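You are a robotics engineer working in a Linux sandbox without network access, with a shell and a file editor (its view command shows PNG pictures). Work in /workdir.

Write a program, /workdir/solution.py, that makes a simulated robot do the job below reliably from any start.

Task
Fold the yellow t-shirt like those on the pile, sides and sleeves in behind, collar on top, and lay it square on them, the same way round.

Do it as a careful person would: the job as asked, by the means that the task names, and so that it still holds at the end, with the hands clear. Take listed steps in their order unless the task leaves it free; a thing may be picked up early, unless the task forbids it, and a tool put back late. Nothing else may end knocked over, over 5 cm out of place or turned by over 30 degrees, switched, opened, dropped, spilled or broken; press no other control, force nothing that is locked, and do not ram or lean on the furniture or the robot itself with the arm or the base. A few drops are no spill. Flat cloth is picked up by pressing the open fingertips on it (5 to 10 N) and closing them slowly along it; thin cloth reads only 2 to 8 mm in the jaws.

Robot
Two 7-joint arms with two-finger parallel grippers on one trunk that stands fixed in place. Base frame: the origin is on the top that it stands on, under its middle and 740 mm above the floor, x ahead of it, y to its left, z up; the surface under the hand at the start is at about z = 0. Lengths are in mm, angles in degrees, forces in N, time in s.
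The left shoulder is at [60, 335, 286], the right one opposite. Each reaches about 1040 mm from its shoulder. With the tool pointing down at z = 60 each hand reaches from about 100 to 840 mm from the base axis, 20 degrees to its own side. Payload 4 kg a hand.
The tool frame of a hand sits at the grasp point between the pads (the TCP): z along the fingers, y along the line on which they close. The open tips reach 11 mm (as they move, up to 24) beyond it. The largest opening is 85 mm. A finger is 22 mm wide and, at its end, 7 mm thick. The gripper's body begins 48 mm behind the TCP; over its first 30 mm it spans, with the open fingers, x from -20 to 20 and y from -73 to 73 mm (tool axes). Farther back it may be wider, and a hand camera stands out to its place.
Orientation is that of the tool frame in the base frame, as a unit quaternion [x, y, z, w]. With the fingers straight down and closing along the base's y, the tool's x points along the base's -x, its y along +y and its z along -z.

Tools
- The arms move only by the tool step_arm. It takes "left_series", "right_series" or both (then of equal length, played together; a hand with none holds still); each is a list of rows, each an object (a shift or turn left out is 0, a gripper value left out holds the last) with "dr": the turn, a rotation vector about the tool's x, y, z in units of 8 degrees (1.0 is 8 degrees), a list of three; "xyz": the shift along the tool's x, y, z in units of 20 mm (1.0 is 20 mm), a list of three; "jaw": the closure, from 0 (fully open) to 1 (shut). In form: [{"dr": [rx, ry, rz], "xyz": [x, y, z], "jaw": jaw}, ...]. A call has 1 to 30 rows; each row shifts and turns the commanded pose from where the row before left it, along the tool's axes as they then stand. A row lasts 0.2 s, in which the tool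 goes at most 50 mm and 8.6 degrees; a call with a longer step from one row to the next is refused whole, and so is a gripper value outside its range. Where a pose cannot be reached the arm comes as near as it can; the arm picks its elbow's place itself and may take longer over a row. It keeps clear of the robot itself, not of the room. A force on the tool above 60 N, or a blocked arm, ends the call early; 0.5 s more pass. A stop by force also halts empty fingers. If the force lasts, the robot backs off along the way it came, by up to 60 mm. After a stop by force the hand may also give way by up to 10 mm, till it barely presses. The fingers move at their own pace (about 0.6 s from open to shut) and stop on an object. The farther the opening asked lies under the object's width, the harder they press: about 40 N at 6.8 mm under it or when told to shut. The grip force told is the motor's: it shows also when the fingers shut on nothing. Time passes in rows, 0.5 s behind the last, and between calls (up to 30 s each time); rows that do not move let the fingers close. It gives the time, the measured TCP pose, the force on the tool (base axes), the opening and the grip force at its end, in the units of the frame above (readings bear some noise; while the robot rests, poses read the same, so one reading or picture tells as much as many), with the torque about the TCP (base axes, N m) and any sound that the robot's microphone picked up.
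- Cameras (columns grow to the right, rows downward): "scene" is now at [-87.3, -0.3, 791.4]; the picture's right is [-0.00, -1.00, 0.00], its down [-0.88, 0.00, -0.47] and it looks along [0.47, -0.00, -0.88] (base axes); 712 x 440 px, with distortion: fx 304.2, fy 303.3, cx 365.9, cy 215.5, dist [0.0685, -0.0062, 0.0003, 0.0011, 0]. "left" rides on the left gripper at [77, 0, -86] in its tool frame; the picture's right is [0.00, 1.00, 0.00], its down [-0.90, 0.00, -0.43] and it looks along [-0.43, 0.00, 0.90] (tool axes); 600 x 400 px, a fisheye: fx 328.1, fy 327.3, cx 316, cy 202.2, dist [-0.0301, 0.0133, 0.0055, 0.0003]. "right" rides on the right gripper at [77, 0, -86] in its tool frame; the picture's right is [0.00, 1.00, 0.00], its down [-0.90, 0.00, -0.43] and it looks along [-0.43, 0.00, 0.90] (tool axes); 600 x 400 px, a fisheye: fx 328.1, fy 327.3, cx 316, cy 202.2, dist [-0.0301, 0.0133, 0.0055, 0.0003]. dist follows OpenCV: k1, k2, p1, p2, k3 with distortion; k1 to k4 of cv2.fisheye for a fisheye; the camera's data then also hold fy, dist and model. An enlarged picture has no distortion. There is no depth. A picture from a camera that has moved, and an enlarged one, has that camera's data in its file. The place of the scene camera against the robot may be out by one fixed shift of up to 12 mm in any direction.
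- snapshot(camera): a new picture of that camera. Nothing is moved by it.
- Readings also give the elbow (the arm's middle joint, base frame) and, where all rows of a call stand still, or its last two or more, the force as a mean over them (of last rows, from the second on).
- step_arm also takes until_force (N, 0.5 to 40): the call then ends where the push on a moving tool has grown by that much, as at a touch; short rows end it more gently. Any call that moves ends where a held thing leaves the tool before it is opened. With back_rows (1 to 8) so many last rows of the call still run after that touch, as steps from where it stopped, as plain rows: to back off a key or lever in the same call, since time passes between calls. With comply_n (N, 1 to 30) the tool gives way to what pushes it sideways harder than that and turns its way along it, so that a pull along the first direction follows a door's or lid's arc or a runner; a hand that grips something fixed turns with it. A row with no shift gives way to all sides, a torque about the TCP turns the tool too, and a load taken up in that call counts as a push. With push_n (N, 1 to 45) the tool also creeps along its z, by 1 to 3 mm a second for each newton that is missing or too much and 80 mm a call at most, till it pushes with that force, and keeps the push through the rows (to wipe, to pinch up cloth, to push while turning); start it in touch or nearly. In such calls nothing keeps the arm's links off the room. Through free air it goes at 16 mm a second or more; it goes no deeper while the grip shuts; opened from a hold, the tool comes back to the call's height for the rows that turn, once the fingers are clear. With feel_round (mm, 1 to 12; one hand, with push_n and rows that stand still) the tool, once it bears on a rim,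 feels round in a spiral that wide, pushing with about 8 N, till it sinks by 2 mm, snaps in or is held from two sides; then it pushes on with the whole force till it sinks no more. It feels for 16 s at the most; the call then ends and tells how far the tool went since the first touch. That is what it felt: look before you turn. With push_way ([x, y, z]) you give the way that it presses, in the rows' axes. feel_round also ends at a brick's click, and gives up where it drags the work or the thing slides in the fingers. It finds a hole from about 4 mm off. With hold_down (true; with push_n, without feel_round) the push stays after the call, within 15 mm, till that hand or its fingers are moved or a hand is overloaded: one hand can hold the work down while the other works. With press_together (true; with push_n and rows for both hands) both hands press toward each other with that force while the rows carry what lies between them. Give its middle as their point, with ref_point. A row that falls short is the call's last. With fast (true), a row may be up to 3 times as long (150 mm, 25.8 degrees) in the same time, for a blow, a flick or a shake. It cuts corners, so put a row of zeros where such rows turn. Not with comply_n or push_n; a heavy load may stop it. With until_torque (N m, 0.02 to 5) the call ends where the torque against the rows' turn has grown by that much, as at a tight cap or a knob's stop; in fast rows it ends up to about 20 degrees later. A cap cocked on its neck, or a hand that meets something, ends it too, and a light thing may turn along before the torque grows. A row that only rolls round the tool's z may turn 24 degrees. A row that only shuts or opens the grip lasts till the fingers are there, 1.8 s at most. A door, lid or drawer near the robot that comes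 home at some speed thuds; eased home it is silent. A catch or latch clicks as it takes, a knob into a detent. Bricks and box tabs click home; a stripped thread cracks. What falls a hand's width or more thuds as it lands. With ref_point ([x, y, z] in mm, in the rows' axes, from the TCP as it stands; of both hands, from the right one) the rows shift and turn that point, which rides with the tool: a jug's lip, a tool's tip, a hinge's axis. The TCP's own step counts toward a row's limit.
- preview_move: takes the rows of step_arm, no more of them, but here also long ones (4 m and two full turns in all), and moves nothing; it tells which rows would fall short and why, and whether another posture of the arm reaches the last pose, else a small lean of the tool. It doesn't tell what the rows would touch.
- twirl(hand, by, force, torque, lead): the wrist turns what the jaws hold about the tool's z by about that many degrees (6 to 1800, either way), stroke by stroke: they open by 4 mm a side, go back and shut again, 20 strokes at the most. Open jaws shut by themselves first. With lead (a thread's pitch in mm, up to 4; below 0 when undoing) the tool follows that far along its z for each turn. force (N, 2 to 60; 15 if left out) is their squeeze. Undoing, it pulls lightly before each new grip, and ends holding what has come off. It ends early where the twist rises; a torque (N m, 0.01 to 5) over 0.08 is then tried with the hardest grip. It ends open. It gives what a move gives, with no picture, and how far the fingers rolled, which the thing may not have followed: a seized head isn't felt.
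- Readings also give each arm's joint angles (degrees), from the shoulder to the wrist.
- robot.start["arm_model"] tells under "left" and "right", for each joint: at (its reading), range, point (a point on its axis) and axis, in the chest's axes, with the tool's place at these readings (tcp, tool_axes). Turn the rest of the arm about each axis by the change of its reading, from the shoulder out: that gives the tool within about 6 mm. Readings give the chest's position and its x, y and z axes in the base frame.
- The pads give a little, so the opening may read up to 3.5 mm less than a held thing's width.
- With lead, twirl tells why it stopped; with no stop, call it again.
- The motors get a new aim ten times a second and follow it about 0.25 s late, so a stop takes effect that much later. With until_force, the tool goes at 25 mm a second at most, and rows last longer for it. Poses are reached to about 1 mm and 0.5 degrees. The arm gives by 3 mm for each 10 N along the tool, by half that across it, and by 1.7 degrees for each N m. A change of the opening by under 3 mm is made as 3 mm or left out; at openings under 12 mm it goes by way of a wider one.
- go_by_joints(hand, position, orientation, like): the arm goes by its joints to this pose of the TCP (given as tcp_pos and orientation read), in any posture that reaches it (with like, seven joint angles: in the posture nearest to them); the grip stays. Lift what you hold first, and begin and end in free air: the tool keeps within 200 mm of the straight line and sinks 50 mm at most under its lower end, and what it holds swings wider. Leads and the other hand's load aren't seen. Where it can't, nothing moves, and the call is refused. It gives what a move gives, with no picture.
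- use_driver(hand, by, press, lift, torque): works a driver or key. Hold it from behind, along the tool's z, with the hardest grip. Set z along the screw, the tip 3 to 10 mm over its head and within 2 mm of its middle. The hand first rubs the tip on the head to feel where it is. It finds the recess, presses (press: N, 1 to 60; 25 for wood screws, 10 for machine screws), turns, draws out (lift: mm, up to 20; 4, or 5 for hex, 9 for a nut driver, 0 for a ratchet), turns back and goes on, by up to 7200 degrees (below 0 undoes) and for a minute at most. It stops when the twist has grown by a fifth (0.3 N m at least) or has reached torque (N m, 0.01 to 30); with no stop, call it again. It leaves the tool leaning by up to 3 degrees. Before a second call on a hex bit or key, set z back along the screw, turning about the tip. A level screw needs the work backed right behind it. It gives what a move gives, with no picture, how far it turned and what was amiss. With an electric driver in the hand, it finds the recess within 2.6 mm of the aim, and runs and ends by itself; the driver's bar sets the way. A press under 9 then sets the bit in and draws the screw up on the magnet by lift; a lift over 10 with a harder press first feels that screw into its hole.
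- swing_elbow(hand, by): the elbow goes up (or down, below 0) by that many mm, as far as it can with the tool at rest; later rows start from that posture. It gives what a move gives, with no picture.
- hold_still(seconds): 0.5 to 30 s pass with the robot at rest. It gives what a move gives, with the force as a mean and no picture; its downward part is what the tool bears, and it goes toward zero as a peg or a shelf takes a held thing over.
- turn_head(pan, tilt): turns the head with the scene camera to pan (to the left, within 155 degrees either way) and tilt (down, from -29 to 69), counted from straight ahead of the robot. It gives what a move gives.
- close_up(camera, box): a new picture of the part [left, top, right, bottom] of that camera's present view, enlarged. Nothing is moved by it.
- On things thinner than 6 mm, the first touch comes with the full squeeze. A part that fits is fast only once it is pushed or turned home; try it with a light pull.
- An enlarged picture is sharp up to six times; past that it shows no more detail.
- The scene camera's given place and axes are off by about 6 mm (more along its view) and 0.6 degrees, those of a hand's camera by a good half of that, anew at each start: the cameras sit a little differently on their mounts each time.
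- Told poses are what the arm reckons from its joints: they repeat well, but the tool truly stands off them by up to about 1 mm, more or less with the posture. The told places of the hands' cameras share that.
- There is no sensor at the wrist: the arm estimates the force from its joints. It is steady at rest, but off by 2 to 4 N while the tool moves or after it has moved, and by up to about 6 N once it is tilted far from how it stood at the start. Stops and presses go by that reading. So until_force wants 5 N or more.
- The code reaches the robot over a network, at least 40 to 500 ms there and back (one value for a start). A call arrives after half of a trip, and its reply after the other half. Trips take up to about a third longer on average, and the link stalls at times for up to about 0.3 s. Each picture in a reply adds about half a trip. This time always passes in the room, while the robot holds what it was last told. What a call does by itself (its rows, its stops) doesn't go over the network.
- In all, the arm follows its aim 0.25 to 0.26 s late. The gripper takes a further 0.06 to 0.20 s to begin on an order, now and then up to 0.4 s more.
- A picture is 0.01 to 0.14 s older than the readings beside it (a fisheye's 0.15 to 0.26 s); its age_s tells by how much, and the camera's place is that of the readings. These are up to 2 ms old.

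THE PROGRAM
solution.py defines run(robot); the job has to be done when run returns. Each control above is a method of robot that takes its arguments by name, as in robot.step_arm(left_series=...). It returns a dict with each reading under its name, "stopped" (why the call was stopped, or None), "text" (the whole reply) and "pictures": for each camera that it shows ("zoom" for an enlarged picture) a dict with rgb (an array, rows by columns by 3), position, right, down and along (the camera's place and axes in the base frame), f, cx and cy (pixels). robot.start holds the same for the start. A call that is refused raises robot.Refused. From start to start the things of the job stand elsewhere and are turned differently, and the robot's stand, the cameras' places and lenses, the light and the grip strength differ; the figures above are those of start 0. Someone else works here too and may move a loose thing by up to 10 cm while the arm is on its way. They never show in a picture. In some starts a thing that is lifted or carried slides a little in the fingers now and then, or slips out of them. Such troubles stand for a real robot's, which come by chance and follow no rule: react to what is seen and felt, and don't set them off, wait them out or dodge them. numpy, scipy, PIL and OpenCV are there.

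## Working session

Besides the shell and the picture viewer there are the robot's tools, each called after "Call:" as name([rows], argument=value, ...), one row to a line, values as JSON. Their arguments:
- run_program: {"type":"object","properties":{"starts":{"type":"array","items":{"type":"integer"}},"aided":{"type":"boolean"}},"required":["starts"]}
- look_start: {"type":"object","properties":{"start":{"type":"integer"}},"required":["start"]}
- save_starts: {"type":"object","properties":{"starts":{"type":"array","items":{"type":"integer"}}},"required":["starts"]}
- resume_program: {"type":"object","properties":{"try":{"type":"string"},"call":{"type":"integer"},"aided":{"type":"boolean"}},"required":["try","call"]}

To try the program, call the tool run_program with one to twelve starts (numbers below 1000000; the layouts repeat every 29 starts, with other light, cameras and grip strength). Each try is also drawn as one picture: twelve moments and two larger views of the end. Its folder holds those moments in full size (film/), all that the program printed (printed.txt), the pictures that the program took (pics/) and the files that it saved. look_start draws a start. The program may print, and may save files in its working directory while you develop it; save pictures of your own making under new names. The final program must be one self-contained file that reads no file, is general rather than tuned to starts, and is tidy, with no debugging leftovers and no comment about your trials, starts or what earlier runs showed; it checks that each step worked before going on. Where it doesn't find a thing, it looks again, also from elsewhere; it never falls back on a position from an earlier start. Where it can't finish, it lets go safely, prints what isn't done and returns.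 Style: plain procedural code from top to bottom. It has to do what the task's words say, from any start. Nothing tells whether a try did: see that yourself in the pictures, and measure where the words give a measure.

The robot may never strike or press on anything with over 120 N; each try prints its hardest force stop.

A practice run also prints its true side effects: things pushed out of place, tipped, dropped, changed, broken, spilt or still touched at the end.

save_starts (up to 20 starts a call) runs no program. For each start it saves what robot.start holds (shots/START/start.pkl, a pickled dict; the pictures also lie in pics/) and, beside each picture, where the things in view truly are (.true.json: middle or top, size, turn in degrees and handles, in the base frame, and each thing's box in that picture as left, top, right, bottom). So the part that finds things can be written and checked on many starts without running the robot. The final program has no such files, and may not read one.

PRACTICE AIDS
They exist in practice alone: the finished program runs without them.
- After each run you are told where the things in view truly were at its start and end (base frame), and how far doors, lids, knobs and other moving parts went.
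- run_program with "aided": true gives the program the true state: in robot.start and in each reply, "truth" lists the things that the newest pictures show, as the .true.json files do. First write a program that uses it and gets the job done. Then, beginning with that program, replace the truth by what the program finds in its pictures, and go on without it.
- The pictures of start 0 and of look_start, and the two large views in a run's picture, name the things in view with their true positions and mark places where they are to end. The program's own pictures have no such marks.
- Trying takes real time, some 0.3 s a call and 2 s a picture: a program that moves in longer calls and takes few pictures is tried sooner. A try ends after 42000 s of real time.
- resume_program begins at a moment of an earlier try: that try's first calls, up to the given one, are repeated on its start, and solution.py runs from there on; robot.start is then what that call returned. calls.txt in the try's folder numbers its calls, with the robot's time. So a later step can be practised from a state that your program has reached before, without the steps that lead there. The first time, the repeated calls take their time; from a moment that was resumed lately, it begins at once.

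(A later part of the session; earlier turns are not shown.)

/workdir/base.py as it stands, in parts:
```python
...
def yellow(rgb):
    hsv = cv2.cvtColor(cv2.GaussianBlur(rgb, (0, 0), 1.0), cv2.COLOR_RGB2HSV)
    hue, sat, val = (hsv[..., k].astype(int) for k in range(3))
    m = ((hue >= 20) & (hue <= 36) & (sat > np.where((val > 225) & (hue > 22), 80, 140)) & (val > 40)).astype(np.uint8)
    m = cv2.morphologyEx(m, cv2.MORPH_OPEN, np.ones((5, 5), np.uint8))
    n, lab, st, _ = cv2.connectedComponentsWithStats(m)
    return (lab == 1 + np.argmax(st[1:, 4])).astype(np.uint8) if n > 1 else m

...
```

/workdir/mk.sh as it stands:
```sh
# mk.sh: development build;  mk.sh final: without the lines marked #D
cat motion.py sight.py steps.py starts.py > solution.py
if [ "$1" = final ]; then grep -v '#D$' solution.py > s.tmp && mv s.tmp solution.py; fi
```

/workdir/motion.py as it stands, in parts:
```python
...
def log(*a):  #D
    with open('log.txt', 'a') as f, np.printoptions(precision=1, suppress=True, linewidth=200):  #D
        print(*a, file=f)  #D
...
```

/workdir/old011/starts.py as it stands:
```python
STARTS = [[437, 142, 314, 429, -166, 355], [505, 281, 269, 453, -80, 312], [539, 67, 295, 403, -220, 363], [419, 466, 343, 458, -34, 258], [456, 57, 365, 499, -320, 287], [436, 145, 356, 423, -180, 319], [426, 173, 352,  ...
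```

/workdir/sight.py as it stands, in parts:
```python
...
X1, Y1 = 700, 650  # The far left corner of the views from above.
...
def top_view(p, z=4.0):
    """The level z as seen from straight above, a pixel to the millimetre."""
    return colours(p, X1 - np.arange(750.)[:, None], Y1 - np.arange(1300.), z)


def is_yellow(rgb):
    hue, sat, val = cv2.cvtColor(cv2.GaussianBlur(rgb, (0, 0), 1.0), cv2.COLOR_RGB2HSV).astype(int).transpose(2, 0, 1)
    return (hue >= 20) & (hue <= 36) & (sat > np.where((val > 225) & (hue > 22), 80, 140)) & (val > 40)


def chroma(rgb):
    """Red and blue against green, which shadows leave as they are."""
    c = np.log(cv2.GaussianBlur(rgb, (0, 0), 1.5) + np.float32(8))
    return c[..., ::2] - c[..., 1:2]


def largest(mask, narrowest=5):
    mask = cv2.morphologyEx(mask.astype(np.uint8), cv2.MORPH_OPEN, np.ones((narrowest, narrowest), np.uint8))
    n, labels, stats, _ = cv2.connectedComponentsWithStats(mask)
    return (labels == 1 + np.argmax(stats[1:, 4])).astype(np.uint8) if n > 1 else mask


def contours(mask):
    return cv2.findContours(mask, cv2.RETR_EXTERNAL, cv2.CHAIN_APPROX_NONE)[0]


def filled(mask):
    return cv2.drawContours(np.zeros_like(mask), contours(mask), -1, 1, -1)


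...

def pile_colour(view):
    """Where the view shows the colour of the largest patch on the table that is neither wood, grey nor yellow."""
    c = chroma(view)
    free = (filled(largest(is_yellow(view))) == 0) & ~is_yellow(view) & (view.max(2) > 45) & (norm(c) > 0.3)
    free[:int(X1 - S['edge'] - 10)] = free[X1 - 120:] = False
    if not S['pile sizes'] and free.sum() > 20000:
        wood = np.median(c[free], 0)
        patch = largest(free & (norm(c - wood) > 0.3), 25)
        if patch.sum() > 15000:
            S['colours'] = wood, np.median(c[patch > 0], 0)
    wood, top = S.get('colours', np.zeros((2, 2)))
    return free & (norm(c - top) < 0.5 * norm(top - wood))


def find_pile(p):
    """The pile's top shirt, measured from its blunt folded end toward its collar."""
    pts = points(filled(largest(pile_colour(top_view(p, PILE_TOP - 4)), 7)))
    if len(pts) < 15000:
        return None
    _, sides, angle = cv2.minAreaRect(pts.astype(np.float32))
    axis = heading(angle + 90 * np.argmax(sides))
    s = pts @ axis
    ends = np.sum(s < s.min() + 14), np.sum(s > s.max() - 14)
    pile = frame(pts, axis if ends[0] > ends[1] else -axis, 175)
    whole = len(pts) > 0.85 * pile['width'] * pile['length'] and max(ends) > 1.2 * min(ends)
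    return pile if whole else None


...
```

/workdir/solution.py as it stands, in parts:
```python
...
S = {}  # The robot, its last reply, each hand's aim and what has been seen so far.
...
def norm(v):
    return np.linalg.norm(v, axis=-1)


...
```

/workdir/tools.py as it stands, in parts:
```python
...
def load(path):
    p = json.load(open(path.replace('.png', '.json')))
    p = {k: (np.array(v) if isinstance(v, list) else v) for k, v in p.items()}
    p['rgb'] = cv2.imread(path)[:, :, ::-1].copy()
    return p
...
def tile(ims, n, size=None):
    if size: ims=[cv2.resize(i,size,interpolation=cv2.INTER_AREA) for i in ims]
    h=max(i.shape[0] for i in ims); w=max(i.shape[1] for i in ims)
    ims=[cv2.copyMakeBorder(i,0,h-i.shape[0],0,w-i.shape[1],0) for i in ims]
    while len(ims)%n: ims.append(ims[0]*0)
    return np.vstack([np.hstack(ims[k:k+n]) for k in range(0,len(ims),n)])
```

```bash
cd /workdir; head -c 29000 steps.py
```

```text
# ---------------------------------------------------------------- looking

HEAD_POSES = ((0, 52), (-25, 52), (25, 52), (0, 66), (-45, 60))


def snapshot(camera):
    return S['robot'].snapshot(camera=camera)['pictures'][camera]


def shift():
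    """What the hands' cameras have found the scene camera to be off by."""
    return np.median(S['shifts'], 0) if S['shifts'] else np.zeros(2)


def corrected(p):
    return {**p, 'position': p['position'] + np.r_[shift(), 0], 'shift': shift()}


def views():
    """Scene pictures: straight ahead first, then from other poses of the head."""
    for pan, tilt in HEAD_POSES:
        if S['head'] != (pan, tilt):
            log('  head', pan, tilt)  #D
            call('turn_head', pan=pan, tilt=tilt)
            S['head'] = pan, tilt
        p = snapshot('scene')
        if 'edge seen' not in S:
            S['edge seen'] = table_edge(p)
        S['edge'] = S['edge seen'] + shift()[0]
        yield corrected(p)


def note_pile(p):
    """Keeps the pile's place and size up to date, and tells whether this picture shows all of it."""
    pile = find_pile(p)
    log('  pile', pile)  #D
    if pile is None:
        return False
    S['pile sizes'].append([pile['width'], pile['length']])
    width, length = np.median(S['pile sizes'], 0)
    if max(abs(pile['width'] - width), abs(pile['length'] - length)) > 8:
        return False
    S['pile'] = {**pile, 'width': width, 'length': length}
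    return True


def look_for_pile():
    if not any(note_pile(p) for p in views()):
        raise Trouble('the pile is not to be seen')
    return S['pile']


def look(z):
    """The shirt at the level z, from an enlarged scene picture."""
    for p in views():
        pts = see_shirt(p, z)['points']
        if np.sum(pts[:, 0] < S['edge'] - 4) < 8000:
            continue
        middle, half = (pts.min(0) + pts.max(0)) / 2, np.maximum(np.ptp(pts, axis=0) / 2 + 40, [270, 350])
        uv = project(p, [[*(middle + half * [a, b]), 0] for a in (-1, 1) for b in (-1, 1)])
        box = np.r_[np.maximum(uv.min(0), 0), np.minimum(uv.max(0), np.array(p['rgb'].shape[1::-1]) - 1)]
        S['picture'] = corrected(S['robot'].close_up(camera='scene', box=box.astype(int).tolist())['pictures']['zoom'])
        shirt = see_shirt(S['picture'], z)
        if len(shirt['points']) > len(pts) / 2:
            return shirt
    raise Trouble('the yellow shirt is not to be seen on the table')


def measure(z, span, width, folded):
    """Looks at the shirt and checks that it has this width and that nothing sticks out at its folded sides."""
    pts = look(z)['points']
    f = frame(pts, S['flat']['axis'], span)
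    uv = local(f, pts)
    bulge = max([np.percentile(side * uv[:, 0], 99.95) - f['width'] / 2 for side in folded], default=0)
    log('measure', f, 'wanted', round(width), 'bulge', round(bulge), [(np.percentile(uv[abs(uv[:, 1] - v) < 5, 0], [0.5, 99.5]).round().tolist() if np.sum(abs(uv[:, 1] - v) < 5) > 50 else None) for v in (20, 60, 120, 200, 280, 350)])  #D
    if abs(f['width'] - width) > 22 or bulge > 17:
        raise Trouble('the last fold does not lie as it should')
    return f, uv


def sag():
    """How far the edge of the hanging shirt sags between the hands."""
    left, right = S['left'], S['right']
    ys, zs = np.arange(left[1] + 120, right[1] - 120, -2.), np.arange(left[2] + 40, 0, -2.)
    cloth = largest(is_yellow(colours(snapshot('scene'), left[0], ys, zs[:, None])))
    return 2.0 * np.argmax(cloth[:, 85:-85], axis=0).max(initial=0) - 40


def fit_on_pile(shirt):
    """By how much the shirt's collar end lies to the side of the pile's, and whether a good part of the pile lies bare."""
    aside = border(local(S['pile'], shirt['points']), 0, 0.78 * S['pile']['length']).mean()
    return aside, largest(pile_colour(top_view(S['picture'], PILE_TOP)), 35).any()


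# ---------------------------------------------------------------- taking hold and letting go

def pinch(plan, gap, inward=None, level=4.0, slope=0):
    """Presses the open fingertips on the cloth and closes them along it; with inward, the finger on that side stays put.
    Gives how far each hand found the cloth from where the scene camera showed it."""
    low, ground, found = {}, {}, {}
    fingertips = [[x, y, tip_reach(gap)] for x in (-11, 11) for y in (-gap / 2, gap / 2)]
    for h in HANDS:
        a = low[h] = plan[h].copy()
        a[:2] += 6 * np.clip(a[4:] / 5, -1, 1) * abs(unit(a[4:]))
        if inward:
            a[4:] += slope * inward[h]
        a[:2] -= 20 * tool_axis(a)[:2]
        feet = rotation(a).apply(fingertips)
        ground[h] = PILE_TOP * over_pile(a[:2] + feet[:, :2]).any()
        a[2] = ground[h] + 0.8 - feet[:, 2].min()
    travel({h: a + 80 * UP for h, a in low.items()}, gap)
    for h in HANDS:
        raise_elbow(h)
    if has_moved(snapshot('scene')):
        raise Missed('the shirt has been moved')
    for h in HANDS:
        found[h], agreement = register(snapshot(h), plan[h][:2], ground[h] + level)
        log('  register', h, found[h], round(float(agreement), 2), ground[h])  #D
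        if agreement < 0.55 or abs(found[h]).max() > 40:
            raise Missed('the shirt is not where it was seen')
        if agreement > 0.96 and norm(found[h]) < 25:
            S['shifts'].append(S['picture']['shift'] + found[h])
        low[h][:2] += found[h]
    move({h: [a + 20 * UP, a + 7 * UP, a] for h, a in low.items()})
    show('pressed')  #D
    # The tips reach further as they close, so the hand rises to keep their push even.
    paths, gaps = {}, np.linspace(gap, 0, 5)[1:]
    for h, a in low.items():
        ease = np.clip((S['last'][h + '_wrist_force'][2] - 8) * 0.3, -1.5, 10)
        rise = [max(tip_reach(g), tip_reach(gaps[0]) + 1.05 * i) - tip_reach(gap) + ease for i, g in enumerate(gaps)]
        rise += [rise[-1] + z for z in (1.05, 2.1, 9)]
        way = np.r_[inward[h] * (gap / 2 - 2), 0, 0, 0, 0] if inward else np.zeros(6)
        paths[h] = [a + z * UP + way * min(1, (i + 1) / 4) for i, z in enumerate(rise)]
    play(paths, dict(enumerate(gaps)))
    show('pinched')  #D
    if not all(holds(h) for h in HANDS):
        raise Missed('the fingers did not catch the cloth')
    return found


def carry(goals, step=48.0):
    move(goals, step=step)
    if not all(holds(h) for h in HANDS):
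        raise Trouble('the cloth has slipped out of a hand')


def release(way, gap, hands=HANDS):
    """Opens the jaws, draws them off the cloth by way and parks the hands."""
    def place(h, stage):
        out, up, upright = stage
        return tips(S[h]) + np.r_[np.multiply(way, out), min(up, max(30, 230 - S[h][2]))], S[h][3], S[h][4:] * (1 - upright)

    stages = [(0, 1.1, 0), (0, 2.2, 0), (.4, 3.3, 0), (.8, 6, 0), (1, 25, 0), (1, 125, .4)]
    move(course(hands, place, stages), gap, strict=False)
    park(hands)
    show('clear')  #D


def work_place(span):
    """y at which cloth of this width is laid out, clear of the pile."""
    return max(S['pile']['origin'][1] + max(360, 145 + span / 2), min(10, 160 - span / 2))


def let_go():
    """After a failed step: lays what is still held down in the middle of the table and parks the hands."""
    for h in HANDS:
        sync(h)
    held = [h for h in HANDS if holds(h) and S[h][2] > 70]
    free = [h for h in HANDS if h not in held]
    if free:
        release([0, 0], 50, free)
    if held:
        middle, z = np.mean([S[h][:2] for h in held], 0), max(330, *(S[h][2] for h in held))
        y = work_place(0)
        stages = [(*middle, z), (440, y, z), (360, y, 200), (200, y, 50)]
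        move(course(held, lambda h, p: (p + np.r_[S[h][:2] - middle, 0], S[h][3], np.zeros(2)), stages), strict=False)
        release([0, 0], 50, held)


# ---------------------------------------------------------------- spreading the shirt out

def corner_pairs(shirt, hem):
    """The pairs of corners that the shirt may be held by, as (kind, left hand's, right hand's, cost). The hem is the best."""
    pts = shirt['points']
    hull = cv2.convexHull(pts[pts[:, 0] < S['edge'] - 4].astype(np.float32))[:, 0].astype(float)
    a, b = hull[list(np.unravel_index(np.argmax(norm(hull[:, None] - hull)), (len(hull),) * 2))]
    c = hull[np.argmax(abs((hull - a) @ left_of(b - a)))]
    pairs = [('ends', *ends[::order], cost) for *ends, cost in ((a, b, 400), (a, c, 700), (b, c, 700)) for order in (1, -1)]
    if hem:
        way = unit(hem[1] - hem[0])
        known = [('side', farthest(hull, left_of(way) - way), hem[0], 110),
                 ('side', hem[1], farthest(hull, left_of(way) + way), 110)]
        if 0.81 < norm(hem[1] - hem[0]) / (2 * BODY[0, 0]) < 1.1:
            known.append(('hem', hem[0], hem[1], 0))
        pairs += [(kind, b, a, cost) for kind, a, b, cost in known] if face_up(shirt) else known
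    return [pair for pair in pairs if norm(pair[1] - pair[2]) > 100]


def plan_hold(pts, kind, a, b):
    """Plans a pinch of corner a by the left hand and of corner b by the right.
    The hem is pinched across the side seams, any other corner from both its edges."""
    way, turn = unit(b - a), wrap(90 - bearing(a - b))
    camera, grips = S['picture']['position'], {}
    inward = {h: SIDE[h] * way for h in HANDS} if kind == 'hem' else None
    for h, corner in zip(HANDS, (a, b)):
        if inward:
            spot, across, then = corner + 14 * (inward[h] + left_of(way)), bearing(left_of(way)), turn
        else:
            into = unit(pts[norm(pts - corner) < 45].mean(0) - corner)
            spot, across, then = corner + 16 * into, bearing(into), turn + wrap(-90 * SIDE[h] - bearing(into) - turn)
        raised = spot + (camera[:2] - spot) * PILE_TOP / camera[2]
        grips[h] = raised if over_pile(raised) else spot, across, then
    plan, cost = plan_pinch(grips, 10 if inward else 40)
    overhang = max(0, max(plan[h][0] for h in HANDS) - S['edge'] + 18)
    cost += 0.3 * abs(turn) + 4 * max(0, abs(turn) - 125) + 30 * overhang
    return cost, plan, {h: plan[h][3] + grips[h][2] for h in HANDS}, inward


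def spread_out(kind, yaws):
    """Lifts the shirt, lets it hang beyond the table's far edge and draws it back over that edge.
    Gives where the held corners are laid down."""
    left, right = tips(S['left'])[:2], tips(S['right'])[:2]
    start, edge = 90 + wrap(bearing(left - right) - 90), S['edge']
    span, splay = norm(left - right) + (9 if kind == 'hem' else 25), 0 if kind == 'hem' else 35
    y = work_place(span)

    def rising(h, z, k):
        middle = (left + right) / 2 * (1 - k) + np.array([470, y]) * k
        p = middle + SIDE[h] * heading(start + (90 - start) * k) * (norm(left - right) * (1 - k) + span * k) / 2
        return aim(h, [*p, z], S[h][3] * (1 - k) + yaws[h] * k, S[h][4:] * (1 - k))

    def level(h, x, z, k):
        return aim(h, [x, y + SIDE[h] * span / 2, z], yaws[h] + k * splay * SIDE[h])

    carry({h: [rising(h, z, k) for z, k in ((106, 0), (266, .33), (386, .67), (456, 1))] for h in HANDS})
    show('lifted')  #D
    if kind == 'hem': spoil('hang')  #D
    if kind == 'ends' and span < 400:
        span += np.clip(sag() - 15, 0, 40)
    clear_of_shoulder = 135 + np.clip(y + span / 2 - 235, 0, 70)
    x = max(clear_of_shoulder, edge - {'ends': 400, 'side': 345, 'hem': 390}[kind])
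    stages = [(edge + 70, 436, 0), (edge + 50, 126, 0), (edge - 80, 51, .3), (x + 50, 24, 1), (x, 14, 1)]
    carry({h: [level(h, *stage) for stage in stages] for h in HANDS})
    show('laid')  #D
    release([-10, 0], 50)
    return np.array([[x, y + span / 2], [x, y - span / 2]])


def unfold():
    """Takes the shirt by two corners and spreads it, by better corners each time, till it lies flat."""
    if 'pile' not in S:
        look_for_pile()
    expected = None
    while True:
        note_pile(next(views()))
        shirt = look(4)
        hem = find_hem(shirt, expected)
        S['flat'] = lies_flat(shirt, hem, fussy=S['holds left'] > 9)
        if S['flat']:
            return
        options = []
        for kind, a, b, cost in corner_pairs(shirt, hem):
            effort, *hold = plan_hold(shirt['points'], kind, a, b)
            again = all(norm(S['corners'] - corner).min() < 70 for corner in (a, b))
            log('  option', kind, a, b, round(cost + effort), again)  #D
            options.append((cost + effort + 500 * again, kind, np.array([a, b]), *hold))
        if not options or S['holds left'] == 0:
            raise Trouble('the shirt does not come to lie flat')
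        _, kind, corners, plan, yaws, inward = min(options, key=lambda option: option[0])
        log('chosen', kind, plan, yaws)  #D
        S['holds left'] -= 1
        S['corners'] = corners
        pinch(plan, 40 if inward else 50, inward)
        S['corners'] = spread_out(kind, yaws)
        expected = {'hem': S['corners'].mean(0), 'side': S['corners'].mean(0) + [130, 190], 'ends': None}[kind]


# ---------------------------------------------------------------- folding and stacking

def pinch_edge(f, spots, inward, gap, slack, level=4.0, slope=0):
    """Pinches an edge of the shirt at these spots in its own axes, with the jaws closing toward inward."""
    plan, cost = plan_pinch({h: (world(f, spots[h]), bearing(left_of(inward)), 0) for h in HANDS}, slack)
    log('edge', spots, plan, round(cost))  #D
    if cost > 400:
        raise Trouble('the shirt lies out of easy reach')
    return pinch(plan, gap, {h: inward for h in HANDS}, level, slope)


def turn_over(travels, inward, leans, level):
    """Carries the held edge over in a low arc, each hand by its own distance."""
    def place(h, k):
        z = level + 0.4 * (travels[h] + 10) * (1 - abs(2 * k - 1) ** 1.6)
        return np.r_[tips(S[h])[:2] + inward * travels[h] * k, z], S[h][3], S[h][4:] * (1 - k) - inward * leans[h] * k

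    carry(course(HANDS, place, np.linspace(.1, 1, 10)))
    show('over')  #D


def fold_side(side):
    """Folds the left (1) or, after it, the right (-1) side with its sleeve onto the back.
    The creases lie evenly about the collar and draw in toward the hem, which is to end up hidden."""
    flat, width, taper, gap = S['flat'], S['pile']['width'], 12, 30
    f, uv = measure(6, 200, flat['width'], []) if side > 0 else measure(6, 200, (flat['width'] + width - taper) / 2, [1])
    uv = uv[world(f, uv)[:, 0] < S['edge'] - 25] * [side, 1]
    far, near = HANDS[::side]
    inward = -side * left_of(f['axis'])
    shoulder = uv[(uv[:, 1] > 270) & (uv[:, 1] < 380)]
    sleeve = shoulder[np.argmax(shoulder[:, 0] - 0.15 * abs(shoulder[:, 1] - 345))]
    above_hem = border(uv, 1, f['width'] / 2 - 22, 6)[0] + 45
    across = border(uv, 0, above_hem)
    if side > 0:
        creases = {far: flat['collar aside'] + width / 2, near: across.mean() + width / 2 - taper}
    else:
        creases = {far: border(uv, 0, 320, 30)[0] + width + 2, near: across[0] + width - 2 * taper}
    edge = {far: sleeve, near: np.array([across[1], above_hem])}
    found = pinch_edge(f, {h: (edge[h] - [gap / 2 - 5, 0]) * [side, 1] for h in HANDS}, inward, gap, 15)
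    travels = {h: 2 * (world(f, [side * creases[h], 0]) + found[h] - tips(S[h])[:2]) @ inward - 10 for h in HANDS}
    turn_over(travels, inward, {far: 35, near: 0}, 14)
    release(30 * inward, 30)


def end_spots(uv, from_side, from_end):
    """Where the hands take the near end of the folded strip."""
    across = dict(zip(HANDS[::-1], border(uv, 0, from_side + 7) + [from_side, -from_side]))
    return {h: (u, border(uv, 1, u)[0] + from_end) for h, u in across.items()}


def fold_up():
    """Lays the hem onto the shoulders. The bend is set short of the pile's length, since lifting it rolls it toward the hem."""
    f, uv = measure(8, 360, S['pile']['width'] - 10, [1, -1])
    spoil('strip')  #D
    spots, bend = end_spots(uv, 20, 14), S['flat']['length'] - S['pile']['length'] + 10
    found = pinch_edge(f, spots, f['axis'], 40, 15, 9, 4)
    travels = {h: 2 * (bend - local(f, tips(S[h])[:2] - found[h])[1]) - 50 for h in HANDS}
    turn_over(travels, f['axis'], {h: 35 for h in HANDS}, 22)
    uv = local(f, look(10)['points'])
    pull = {h: np.clip(2 * (bend - border(uv, 1, spots[h][0])[0]) - 6, -5, 60) for h in HANDS}
    log('bend', bend, pull)  #D
    carry(course(HANDS, lambda h, k: (tips(S[h]) + np.r_[k * pull[h] * f['axis'], 0], S[h][3], S[h][4:]), (.5, 1)))
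    release(30 * f['axis'], 30)


def way_onto_pile(pile, aside):
    """Goals that lower the hanging shirt onto the pile's collar end, so far aside, and lay it out toward the folded end."""
    apart = tips(S['left'])[:2] - tips(S['right'])[:2]
    hang, turn = pile['length'] - 25, wrap(bearing(-pile['axis']) + 90 - bearing(apart))
    if abs(turn) > 60:
        raise Trouble("the hands cannot turn the shirt the pile's way round")

    def place(h, stage):
        v, z, lean, k = stage
        at = {g: np.r_[world(pile, [k * aside - SIDE[g] * norm(apart) / 2, v]), PILE_TOP + z] for g in HANDS}
        lean = pile['axis'] * lean
        if h == 'right':
            # The cloth hangs straight if this hand leans against the lean that the other needs for its reach.
            lean[1] += min(20, lean[1] - aim('left', at['left'], 0, lean)[5])
        return at[h], S[h][3] + turn, lean

    return course(HANDS, place, [(hang + 45, hang + 52, 22, 1), (hang + 45, hang + 27, 22, 1), (hang + 30, hang + 2, 22, 1),
                                 (50, 47, 34, .2), (20, 24, 40, 0)])


def stack():
    """Takes the folded shirt by its bend and lays it on the pile, which turns it collar up."""
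    f, uv = measure(14, 160, S['pile']['width'] - 3, [1, -1])
    if not -55 < f['length'] - S['pile']['length'] < 35:
        raise Trouble('the hem does not lie on the shoulders')
    pinch_edge(f, end_spots(uv, 26, 12), f['axis'], 36, 10, 14, 10)
    hang = S['pile']['length'] - 25
    carry(course(HANDS, lambda h, s: (np.r_[tips(S[h])[:2] + s[0] * f['axis'], s[1]], S[h][3], S[h][4:] / 2),
                 [(0.3 * hang, 0.6 * hang), (0.4 * hang, hang + 90)]))
    show('up')  #D
    spoil('up')  #D
    lifted, aside = {h: S[h] for h in HANDS}, 0
    for tries_left in (2, 1, 0):
        pile = look_for_pile()
        goals = way_onto_pile(pile, aside)
        carry({h: g[:1] for h, g in goals.items()}, 35)
        show('across')  #D
        carry({h: g[1:] for h, g in goals.items()}, 30)
        show('stacked')  #D
        off, bare = fit_on_pile(look(PILE_TOP + 18))
        log('fit', off, bare)  #D
        if (abs(off) < 18 and not bare) or tries_left == 0:
            break
        aside = np.clip(aside - off, -35, 35)
        carry({h: g[-2::-1] + [lifted[h]] for h, g in goals.items()}, 30)
    release(-45 * pile['axis'], 34)


def check_pile():
    """Checks that the shirt lies face up and square on the pile."""
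    pile, shirt = S['pile'], look(PILE_TOP + 18)
    aside, bare = fit_on_pile(shirt)
    u, v = local(pile, shirt['points']).T
    folded_end = local(pile, see_shirt(S['picture'], PILE_TOP + 35)['points'])[:, 1].min()
    beyond = np.array([-u.min() - pile['width'] / 2, u.max() - pile['width'] / 2, -folded_end, v.max() - pile['length']])
    log('final', aside, bare, beyond, face_up(shirt))  #D
    move({'right': [aim('right', [*world(pile, [0, 100]), 346], 0)]}, 85); snapshot('right'); park(['right'])  #D
    spoil('pile')  #D
    if bare or not face_up(shirt) or abs(aside) > 25 or abs(beyond).max() > 33:
        raise Trouble('the shirt does not lie neatly on the pile')


STEPS = (('spreading the shirt out', unfold),
         ('folding its left side in', lambda: fold_side(1)),
         ('folding its right side in', lambda: fold_side(-1)),
         ('folding its hem up', fold_up),
         ('laying it on the pile', stack),
         ('confirming that it lies neatly there', check_pile))


def run(robot):
    S.clear()
    S.update({'robot': robot, 'last': robot.start, 'head': None, 'shifts': [], 'pile sizes': [],
              'corners': np.zeros((1, 2)), 'holds left': 18})
    S['t0'] = time.time(); variant(robot)  #D
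    for h in HANDS:
        sync(h)
    park(HANDS)
    done = 0
    for _ in range(6):
        try:
            while done < len(STEPS):
                STEPS[done][1]()
                done += 1
            print('Done: the yellow shirt lies folded on the pile, collar up.')
            return
        except Trouble as trouble:
            print(f'Trouble in {STEPS[done][0]}: {trouble}')
            log('TROUBLE', trouble); show('end'); snapshot('scene')  #D
            let_go()
            if not isinstance(trouble, Missed):
                if S['holds left'] < 3:
                    break
                done = 0
    print('Not done: ' + ', '.join(name for name, _ in STEPS[done:]) + '.')
```

```bash
cd /workdir; cat starts.py; cat t14.py; cat tools.py | head -60; ls runs; ls runs/014_start59 runs/014_start59/pics | head -80; nproc
```

```text
STARTS = [[448.6, 101.5, 299.2, 369.7, -274.0, 363.6], [384.0, 254.0, 348.0, 373.7, -44.3, 354.6], [454.7, 64.9, 365.4, 472.3, -269.2, 288.9]]  #D
V = {}  #D
def variant(robot):  #D
    p = np.array(list(robot.start['left_tcp_pos']) + list(robot.start['right_tcp_pos']))  #D
    V['spoil'] = 'pile' if norm(np.array(STARTS) - p).min() < 2 else None  #D
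    log(V)  #D
def spoil(at):  #D
    if V['spoil'] == at:  #D
        V['spoil'] = None  #D
        raise Trouble('spoiled at ' + at)  #D
import pickle
from tools import *
import solution as m
rows=[]
for d in sorted(glob.glob('shots/*'),key=lambda d:int(d[6:])):
    s=pickle.load(open(d+'/start.pkl','rb')); T=json.load(open(d+'/pics/000_scene.true.json'))['things']
    sh=[t for t in T if 'yellow' in t['name']]; pl=[t for t in T if 'red' in t['name']]
    if not sh: print('no shirt',d); continue
    c=np.array(sh[0]['centre'])
    for k,cam in enumerate(('scene','left','right')):
        p=s['pictures'][cam]
        def col(X,Y,z):
            v=m.colours(p,X,Y,z).reshape(-1,3).astype(float); return v[v.max(1)>25]
        g=np.arange(-40,41,4.)
        y=col(c[0]+g[:,None],c[1]+g,50); y=y[(y[:,2]<.6*y[:,1])&(y[:,1]>.65*y[:,0])]
        w=col(np.arange(120,480,4.)[:,None],np.arange(-170,330,4.),0)
        ww=w[(w[:,0]>1.08*w[:,1])&(w[:,2]>.42*w[:,1])]
        r=col(pl[0]['centre'][0]+g[:,None],pl[0]['centre'][1]+g,42) if pl else np.zeros((0,3))
        r=r[r[:,0]>1.4*r[:,1]]
        f=lambda v:np.median(v,0) if len(v)>60 else np.full(3,np.nan)
        rows.append([int(d[6:]),k,*f(ww),*f(y),*f(r),len(ww)/max(1,len(w)),len(w)])
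R=np.array(rows); np.save('cols.npy',R)
ch=lambda v:np.log(v[:,[0,2]]+8)-np.log(v[:,[1]]+8)
np.set_printoptions(precision=2,suppress=True,linewidth=200)
for k in range(3):
    r=R[R[:,1]==k]; w,y,p=ch(r[:,2:5]),ch(r[:,5:8]),ch(r[:,8:11])
    print('cam',k,'n',np.isfinite(w[:,0]).sum(),np.isfinite(y[:,0]).sum(),'wood share',np.percentile(r[:,11],[0,5,50]),'count',np.percentile(r[:,12],[0,5,50]))
    for name,v in (('wood rgb',r[:,2:5]),('shirt rgb',r[:,5:8]),('wood',w),('shirt',y),('pile',p),('shirt-wood',y-w),('pile-wood',p-w)):
        print('  ',name,np.nanpercentile(v,[0,3,50,97,100],axis=0).T.tolist().__repr__() if 0 else np.nanpercentile(v,[0,3,50,97,100],axis=0).T.round(2).tolist())
for n in (59,65): print(n,ch(R[R[:,0]==n][:,2:5]).tolist(),R[R[:,0]==n][:,2:11])
im=np.full((700,1100,3),255,np.uint8)
for o,col in ((2,(30,80,140)),(5,(0,190,220)),(8,(0,0,255))):
    for q,k in zip(ch(R[:,o:o+3]),R[:,1]):
        if np.isfinite(q).all(): cv2.circle(im,(int(200+q[0]*600),int(100-q[1]*330)),3,col,-1 if k==0 else 1)
cv2.drawMarker(im,(200,100),(0,0,0)); cv2.imwrite('v/a.jpg',im)
import numpy as np, cv2, json, pickle, glob, os
def project(p, P):
    d = np.asarray(P, float) - p['position']
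    x, y, z = d @ np.asarray(p['right']), d @ np.asarray(p['down']), d @ np.asarray(p['along'])
    z = np.maximum(z, 1e-3)
    x, y = x / z, y / z
    k = p.get('dist')
    if p.get('model') == 'fisheye':
        r = np.maximum(np.hypot(x, y), 1e-9); t = np.arctan(r)
        s = t * (1 + k[0]*t**2 + k[1]*t**4 + k[2]*t**6 + k[3]*t**8) / r
        x, y = x*s, y*s
    elif k is not None:
        r2 = np.minimum(x*x + y*y, 4); s = 1 + k[0]*r2 + k[1]*r2**2 + k[4]*r2**3
        x, y = x*s + 2*k[2]*x*y + k[3]*(r2+2*x*x), y*s + k[2]*(r2+2*y*y) + 2*k[3]*x*y
    return np.stack([p['cx'] + p['f']*x, p['cy'] + p.get('fy', p['f'])*y], -1)
def load(path):
    p = json.load(open(path.replace('.png', '.json')))
    p = {k: (np.array(v) if isinstance(v, list) else v) for k, v in p.items()}
    p['rgb'] = cv2.imread(path)[:, :, ::-1].copy()
    return p
def top(p, z=0, x0=-100, x1=700, y0=-700, y1=700, s=1.0, grid=True):
    X, Y = np.meshgrid(np.arange(x1, x0, -1/s), np.arange(y1, y0, -1/s), indexing='ij')
    uv = project(p, np.stack([X, Y, X*0+z], -1)).astype(np.float32)
    im = cv2.remap(p['rgb'], uv[..., 0], uv[..., 1], cv2.INTER_CUBIC)[:, :, ::-1].copy()
    if grid:
        for x in range(int(np.ceil(x0/100))*100, int(x1), 100):
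            cv2.putText(im, str(x), (2, int((x1-x)*s)), 0, .4, (255,255,255), 1)
            for y in range(int(np.ceil(y0/100))*100, int(y1), 100):
                cv2.drawMarker(im, (int((y1-y)*s), int((x1-x)*s)), (255,255,255), 0, 6)
        for y in range(int(np.ceil(y0/100))*100, int(y1), 100):
            cv2.putText(im, str(y), (int((y1-y)*s)-12, 12), 0, .4, (255,255,255), 1)
    return im
def tile(ims, n, size=None):
    if size: ims=[cv2.resize(i,size,interpolation=cv2.INTER_AREA) for i in ims]
    h=max(i.shape[0] for i in ims); w=max(i.shape[1] for i in ims)
    ims=[cv2.copyMakeBorder(i,0,h-i.shape[0],0,w-i.shape[1],0) for i in ims]
    while len(ims)%n: ims.append(ims[0]*0)
    return np.vstack([np.hstack(ims[k:k+n]) for k in range(0,len(ims),n)])
002_start1
004_start0
005_start0
005_start3
006_start0
007_start0
007_start1
007_start12
007_start15
007_start18
007_start2
007_start22
007_start3
007_start4
007_start5
007_start7
007_start9
008_start0
008_start1
008_start12
008_start15
008_start18
008_start2
008_start22
008_start3
008_start4
008_start5
008_start7
008_start9
009_start0
009_start1
009_start12
009_start15
009_start18
009_start2
009_start22
009_start3
009_start4
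009_start5
009_start7
009_start9
010_start0
010_start1
010_start12
010_start15
010_start18
010_start2
010_start22
010_start3
010_start4
010_start5
010_start7
010_start9
011_start0
011_start1
011_start12
011_start15
011_start18
011_start2
011_start22
011_start3
011_start4
011_start5
011_start7
011_start9
012_start35
012_start37
012_start39
012_start40
012_start42
012_start43
012_start45
012_start46
012_start48
012_start49
012_start50
012_start52
014_start53
014_start54
014_start55
014_start56
014_start57
014_start58
014_start59
014_start60
014_start61
014_start62
014_start63
014_start65
runs/014_start59:
calls.txt
film
film.png
log.txt
pics
printed.txt
solution.py

runs/014_start59/pics:
000_left.json
000_left.png
000_right.json
000_right.png
000_scene.json
000_scene.png
006_scene.json
006_scene.png
007_scene.json
007_scene.png
008_scene.json
008_scene.png
009_zoom.json
009_zoom.png
012_scene.json
012_scene.png
013_left.json
013_left.png
014_scene.json
014_scene.png
019_scene.json
019_scene.png
020_scene.json
020_scene.png
021_zoom.json
021_zoom.png
024_scene.json
024_scene.png
025_left.json
025_left.png
026_scene.json
026_scene.png
031_scene.json
031_scene.png
032_scene.json
032_scene.png
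033_zoom.json
033_zoom.png
036_scene.json
036_scene.png
037_left.json
037_left.png
038_scene.json
038_scene.png
043_scene.json
043_scene.png
044_scene.json
044_scene.png
045_zoom.json
045_zoom.png
048_scene.json
048_scene.png
049_left.json
049_left.png
050_right.json
050_right.png
051_scene.json
051_scene.png
056_scene.json
056_scene.png
057_scene.json
057_scene.png
058_zoom.json
058_zoom.png
061_scene.json
061_scene.png
062_left.json
062_left.png
063_scene.json
063_scene.png
2
```

```bash
cd /workdir; mkdir -p old014; cp motion.py sight.py steps.py starts.py solution.py old014/; cat fake2.py; cat seq.py; cat lg.sh
```

```text
"""Kinematic dry run of the whole pipeline with real pictures."""
import sys, glob, os, numpy as np, cv2, json, pickle
from fake import Fake
from tools import load
import solution as m
n=int(sys.argv[1]); d=f'runs/011_start{n}/pics/'
if os.path.exists('log.txt'): os.remove('log.txt')
zs=sorted(glob.glob(d+'*zoom.png')); zs=zs+zs[-1:]*3; scene=load(sorted(glob.glob(d+'*scene.png'))[1])
class F2(Fake):
    def snapshot(s,camera): return {'pictures':{camera:scene}}
    def close_up(s,camera,box):
        k=s.k; s.k+=1
        return {'pictures':{'zoom':load(zs[k%len(zs)])}}
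m.register=lambda *a:(np.zeros(2),.9)
m.raise_elbow=lambda h:None; m.has_moved=lambda p:False
m.sag=lambda:10
if len(sys.argv)>2:
    v=m.variant
    m.variant=lambda r:(v(r),m.V.update(spoil=sys.argv[2]))
r=F2(n); m.run(r)
for l in open('log.txt'):
    if not l.startswith(('  pile','  option')) and 'edges' not in l and 'register' not in l: print(l.split(' F [')[0].rstrip()[:220].replace('np.float64','').replace('array',''))
os.remove('log.txt')
"""seq.py run start [from to] : all looks of a try from above"""
import sys
from tools import *
ims=[]
for s in sys.argv[2].split(','):
    zs=sorted(glob.glob(f'runs/{sys.argv[1]}_start{s}/pics/*_zoom.png'))
    if len(sys.argv)>3: zs=zs[int(sys.argv[3]):int(sys.argv[4])]
    for z in zs:
        im=top(load(z),z=4,x0=50,x1=620,y0=-400,y1=340,s=.43,grid=False)
        for x in range(100,601,100):
            for y in range(-300,301,100): cv2.drawMarker(im,(int((340-y)*.43),int((620-x)*.43)),(255,255,255),0,6 if y else 10)
        cv2.putText(im,f's{s} '+z[-12:-9],(4,14),0,.5,(255,255,255),1); ims.append(im)
cv2.imwrite('v/a.jpg',tile(ims,6),[1,88])
# lg.sh run 'regex' starts...
r=$1; p=$2; shift; shift
for s in "$@"; do echo "== s$s"; grep -E "$p" runs/${r}_start$s/log.txt | sed -E "s/np.float64//g; s/array//g; s/([0-9]\.[0-9][0-9]?)[0-9]+/\1/g; s/ +/ /g; s/[()']//g; s/\. / /g; s/\.\]/]/g; s/\.,/,/g" | cut -c1-${W:-200}; done
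```

```bash
cd /workdir; cat > t15.py <<'E'
import numpy as np
R=np.load('cols.npy')
ch=lambda v:np.log(v[:,[0,2]]+8)-np.log(v[:,[1]]+8)
np.set_printoptions(precision=2,suppress=True,linewidth=200)
w,y,p=ch(R[:,2:5]),ch(R[:,5:8]),ch(R[:,8:11])
for a in (0.6,0.8,1,1.2):
    print(a,[np.nanpercentile(v@[a,1],[0,1,10,50,90,99,100]) for v in (w,y,p)])
print([np.nanpercentile(v@[1,-1],[0,1,10,50,90,99,100]) for v in (w,y,p)])
k=np.argsort(-np.nan_to_num(y@[1,1],nan=-9))[:8]; print(R[k][:,:11])
k=np.argsort(np.nan_to_num(w@[1,1],nan=9))[:8]; print(R[k][:,:11])
E
python t15.py
```

```text
0.6 [array([-0.27, -0.22, -0.18, -0.15, -0.11, -0.08, -0.05]), array([-0.83, -0.8 , -0.76, -0.7 , -0.63, -0.56, -0.53]), array([0.15, 0.18, 0.22, 0.26, 0.3 , 0.33, 0.33])]
0.8 [array([-0.22, -0.17, -0.14, -0.1 , -0.06, -0.03, -0.  ]), array([-0.8 , -0.76, -0.72, -0.67, -0.6 , -0.54, -0.51]), array([0.27, 0.29, 0.34, 0.39, 0.43, 0.46, 0.47])]
1 [array([-0.18, -0.12, -0.09, -0.05, -0.02,  0.02,  0.04]), array([-0.76, -0.73, -0.69, -0.64, -0.57, -0.51, -0.49]), array([0.38, 0.39, 0.46, 0.52, 0.56, 0.6 , 0.62])]
1.2 [array([-0.14, -0.09, -0.05, -0.01,  0.03,  0.07,  0.09]), array([-0.75, -0.71, -0.66, -0.6 , -0.54, -0.48, -0.47]), array([0.48, 0.51, 0.58, 0.65, 0.69, 0.74, 0.78])]
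[array([0.26, 0.34, 0.44, 0.52, 0.61, 0.68, 0.71]), array([0.61, 0.64, 0.81, 0.97, 1.07, 1.18, 1.21]), array([0.51, 0.55, 0.64, 0.77, 0.84, 0.91, 0.95])]
[[ 65.    1.  186.  152.  117.  254.  229.  123.    nan   nan   nan]
 [ 11.    1.  169.  134.  101.  178.  152.   75.    nan   nan   nan]
 [101.    1.  195.  152.  111.  253.  218.  110.    nan   nan   nan]
 [153.    1.  190.  153.  115.  226.  186.5  89.    nan   nan   nan]
 [122.    1.  194.  152.  104.  242.  229.  125.    nan   nan   nan]
 [122.    2.  183.  138.   91.  231.  220.  120.  226.  124.  102. ]
 [133.    1.  185.  141.  101.  239.  202.   97.  191.  101.   87. ]
 [159.    1.  181.  144.  104.  242.  208.  101.    nan   nan   nan]]
[[ 15.   2. 182. 145.  95. 233. 208.  98. 200. 100.  88.]
 [148.   2. 177. 147. 104. 236. 209.  93. 213. 112. 100.]
 [ 18.   1. 183. 140.  93.  nan  nan  nan  nan  nan  nan]
 [135.   2. 164. 137. 100.  nan  nan  nan 233. 135. 120.]
 [122.   1. 194. 152. 104. 242. 229. 125.  nan  nan  nan]
 [123.   1. 141. 115.  82. 199. 174.  78.  nan  nan  nan]
 [  0.   1. 160. 131.  94. 234. 203.  92. 217. 122. 115.]
 [122.   2. 183. 138.  91. 231. 220. 120. 226. 124. 102.]]
```

```bash
cd /workdir; python - <<'E'
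s=open('sight.py').read()
old=s[s.index('def is_yellow(rgb):'):s.index('def largest(')]
new='''def chroma(rgb, blur=1.5):
    """Red and blue against green, which shadows leave as they are."""
    c = np.log(cv2.GaussianBlur(rgb, (0, 0), blur) + np.float32(8))
    return c[..., ::2] - c[..., 1:2]


def is_yellow(rgb):
    """A warm or cool light shifts red and blue against each other, so it is their sum that tells yellow from wood."""
    red, blue = chroma(rgb, 1.0).transpose(2, 0, 1)
    return (red + blue < -0.34) & (red - blue > 0.3) & (rgb.max(2) > 35)


'''
s=s.replace(old,new)
old=s[s.index('def pile_colour(view):'):s.index('def find_pile(')]
new='''def pile_colour(view):
    """Where the view shows the colour of the largest patch on the table that is neither wood, grey nor yellow."""
    c = chroma(view)
    free = (filled(largest(is_yellow(view))) == 0) & ~is_yellow(view) & (view.max(2) > 45)
    free[:int(X1 - S['edge'] - 10)] = free[X1 - 120:] = False
    middle = np.s_[:, Y1 - 330:Y1 + 200]
    if not S['pile sizes'] and free[middle].sum() > 20000:
        wood = np.median(c[middle][free[middle]], 0)
        patch = largest(free & (norm(c - wood) > 0.3) & (norm(c) > 0.3), 25)
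        if patch.sum() > 15000:
            S['colours'] = wood, np.median(c[patch > 0], 0)
    wood, top = S.get('colours', np.zeros((2, 2)))
    return free & (norm(c - top) < 0.5 * norm(top - wood))


'''
s=s.replace(old,new)
open('sight.py','w').write(s)
E
sh mk.sh; cp old014/solution.py sol014.py
cat > t16.py <<'E'
import sys
from tools import *
import solution as m, sol014 as o
res=[]
for d in sorted(glob.glob('runs/01[24]_*')):
    row=[]
    for cam,n in (('zoom',5),('left',3),('right',3)):
        fs=sorted(glob.glob(f'{d}/pics/*_{cam}.png'))
        fs=[fs[int(i)] for i in np.linspace(0,len(fs)-1,n)] if fs else []
        r=[]
        for f in fs:
            p=load(f); v=m.top_view(p) if cam=='zoom' else p['rgb']
            a,b=m.largest(m.is_yellow(v)),o.largest(o.is_yellow(v))
            per=max(1,sum(len(c) for c in m.contours(a)))
            r.append(round((int(a.sum())-int(b.sum()))/per,1))
            res.append((abs(r[-1]),f))
        row.append(r)
    print(d,row)
res.sort(reverse=True); print(res[:14])
pickle.dump(res,open('res.pkl','wb'))
E
python t16.py
```

```text
runs/012_start35 [[3.0, 1.5, 1.8, 2.6, 2.8], [1.2, 0.4, 1.2], [1.1, 0.6, 1.5]]
runs/012_start37 [[2.3, 0.9, 1.3, 1.2, 1.5], [1.2, 0.1, 1.7], [0.4, 0.4, 1.3]]
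runs/012_start39 [[1.0, 1.3, 1.5, 1.2, 2.1], [0.5, 0.3, 4.4], [0.5, 0.3, 0.8]]
runs/012_start40 [[2.6, 1.4, 2.3, 1.3, 0.8], [0.6, 2.0, 2.0], [0.8, 1.1, 0.7]]
runs/012_start42 [[2.9, 0.7, 1.3, 0.6, 2.0], [2.0, 1.2, 1.9], [0.3, 0.3, 1.0]]
runs/012_start43 [[1.7, 1.1, 1.0, 1.2, 1.8], [0.8, 0.9, 0.7], [1.1, 0.5, 1.3]]
runs/012_start45 [[8.3, 1.3, 3.0, 10.6, 2.1], [1.7, 0.6, 8.9], [0.7, 0.7, 1.1]]
runs/012_start46 [[1.1, 0.9, 0.9, 1.3, 1.3], [0.8, 5.1, 3.4], [0.8, 0.5, 0.9]]
runs/012_start48 [[2.0, 1.1, 1.1, 0.9, 1.4], [1.0, 2.7, 4.8], [0.7, 0.7, 0.7]]
runs/012_start49 [[2.7, 1.2, 1.7, 1.8, 2.2], [0.1, 0.1, 1.5], [0.6, 0.7, 2.5]]
runs/012_start50 [[1.8, 0.6, 1.2, 2.0, 0.9], [1.3, 0.5, 3.4], [0.6, 0.5, 0.4]]
runs/012_start52 [[8.2, 5.3, 1.5, 2.3, 4.4], [-0.1, 0.6, 0.7], [0.6, 0.2, 0.2]]
runs/014_start53 [[1.0, 0.9, 1.2, 1.0, 2.2], [1.1, 0.7, 2.0], [1.4, 0.6, 2.4]]
runs/014_start54 [[3.9, 0.9, 0.9, 1.8, 2.8], [0.0, 0.5, 3.5], [0.4, 0.3, 1.2]]
runs/014_start55 [[3.0, 1.0, 1.4, 0.8, 1.2], [0.6, 0.6, 0.5], [0.4, 0.4, 0.2]]
runs/014_start56 [[1.2, 1.4, 1.3, 1.6, 2.1], [0.6, 0.2, 0.7], [1.3, 0.4, 1.1]]
runs/014_start57 [[1.3, 0.6, 0.7, 1.1, 1.1], [0.8, 0.2, 2.9], [0.9, 0.4, 2.4]]
runs/014_start58 [[4.1, 2.2, 1.9, 2.4, 4.9], [3.2, 11.8, 5.6], [0.7, 3.0, 1.9]]
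runs/014_start59 [[20.7, 20.7, 20.8, 21.0, 21.0], [17.6, 16.5, 32.4], [22.0, 22.0, 33.5]]
runs/014_start60 [[0.9, 0.5, 0.5, 0.7, 2.5], [0.1, 0.1, 0.7], [0.3, 0.2, 1.2]]
runs/014_start61 [[1.4, 0.8, 0.8, 1.1, 1.0], [4.0, 1.0, 2.8], [0.7, 0.3, 1.5]]
runs/014_start62 [[0.8, 0.4, 0.5, 0.5, 0.3], [0.4, 0.6, 0.4], [0.0, 0.3, 0.5]]
runs/014_start63 [[1.0, 0.7, 1.0, 1.9, 1.5], [0.8, 0.4, 8.9], [0.4, 0.3, 1.4]]
runs/014_start65 [[], [1.8, 1.8, 1.8], [1.4, 1.4, 1.4]]
[(33.5, 'runs/014_start59/pics/050_right.png'), (32.4, 'runs/014_start59/pics/074_left.png'), (22.0, 'runs/014_start59/pics/000_right.png'), (22.0, 'runs/014_start59/pics/000_right.png'), (21.0, 'runs/014_start59/pics/070_zoom.png'), (21.0, 'runs/014_start59/pics/045_zoom.png'), (20.8, 'runs/014_start59/pics/033_zoom.png'), (20.7, 'runs/014_start59/pics/021_zoom.png'), (20.7, 'runs/014_start59/pics/009_zoom.png'), (17.6, 'runs/014_start59/pics/000_left.png'), (16.5, 'runs/014_start59/pics/037_left.png'), (11.8, 'runs/014_start58/pics/100_left.png'), (10.6, 'runs/012_start45/pics/104_zoom.png'), (8.9, 'runs/014_start63/pics/114_left.png')]
```

```bash
cd /workdir; cat > t17.py <<'E'
import sys
from tools import *
import solution as m, sol014 as o
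fs=['runs/014_start59/pics/050_right.png','runs/014_start59/pics/009_zoom.png','runs/014_start58/pics/100_left.png','runs/012_start45/pics/104_zoom.png','runs/014_start63/pics/114_left.png',sorted(glob.glob('runs/012_start52/pics/*zoom.png'))[0],sorted(glob.glob('runs/012_start52/pics/*zoom.png'))[-1],sorted(glob.glob('runs/014_start58/pics/*zoom.png'))[-1],sorted(glob.glob('runs/012_start35/pics/*zoom.png'))[-2]]
ims=[]
for f in fs:
    v=load(f)['rgb']; im=v[:,:,::-1].copy()
    for mod,col in ((o,(255,0,0)),(m,(0,0,255))):
        cv2.drawContours(im,cv2.findContours(mod.is_yellow(v).astype(np.uint8),cv2.RETR_LIST,cv2.CHAIN_APPROX_NONE)[0],-1,col,1)
    ims.append(im)
cv2.imwrite('v/a.jpg',tile(ims,3,(620,420)),[1,90])
E
python t17.py
```

```text
(no output)
```

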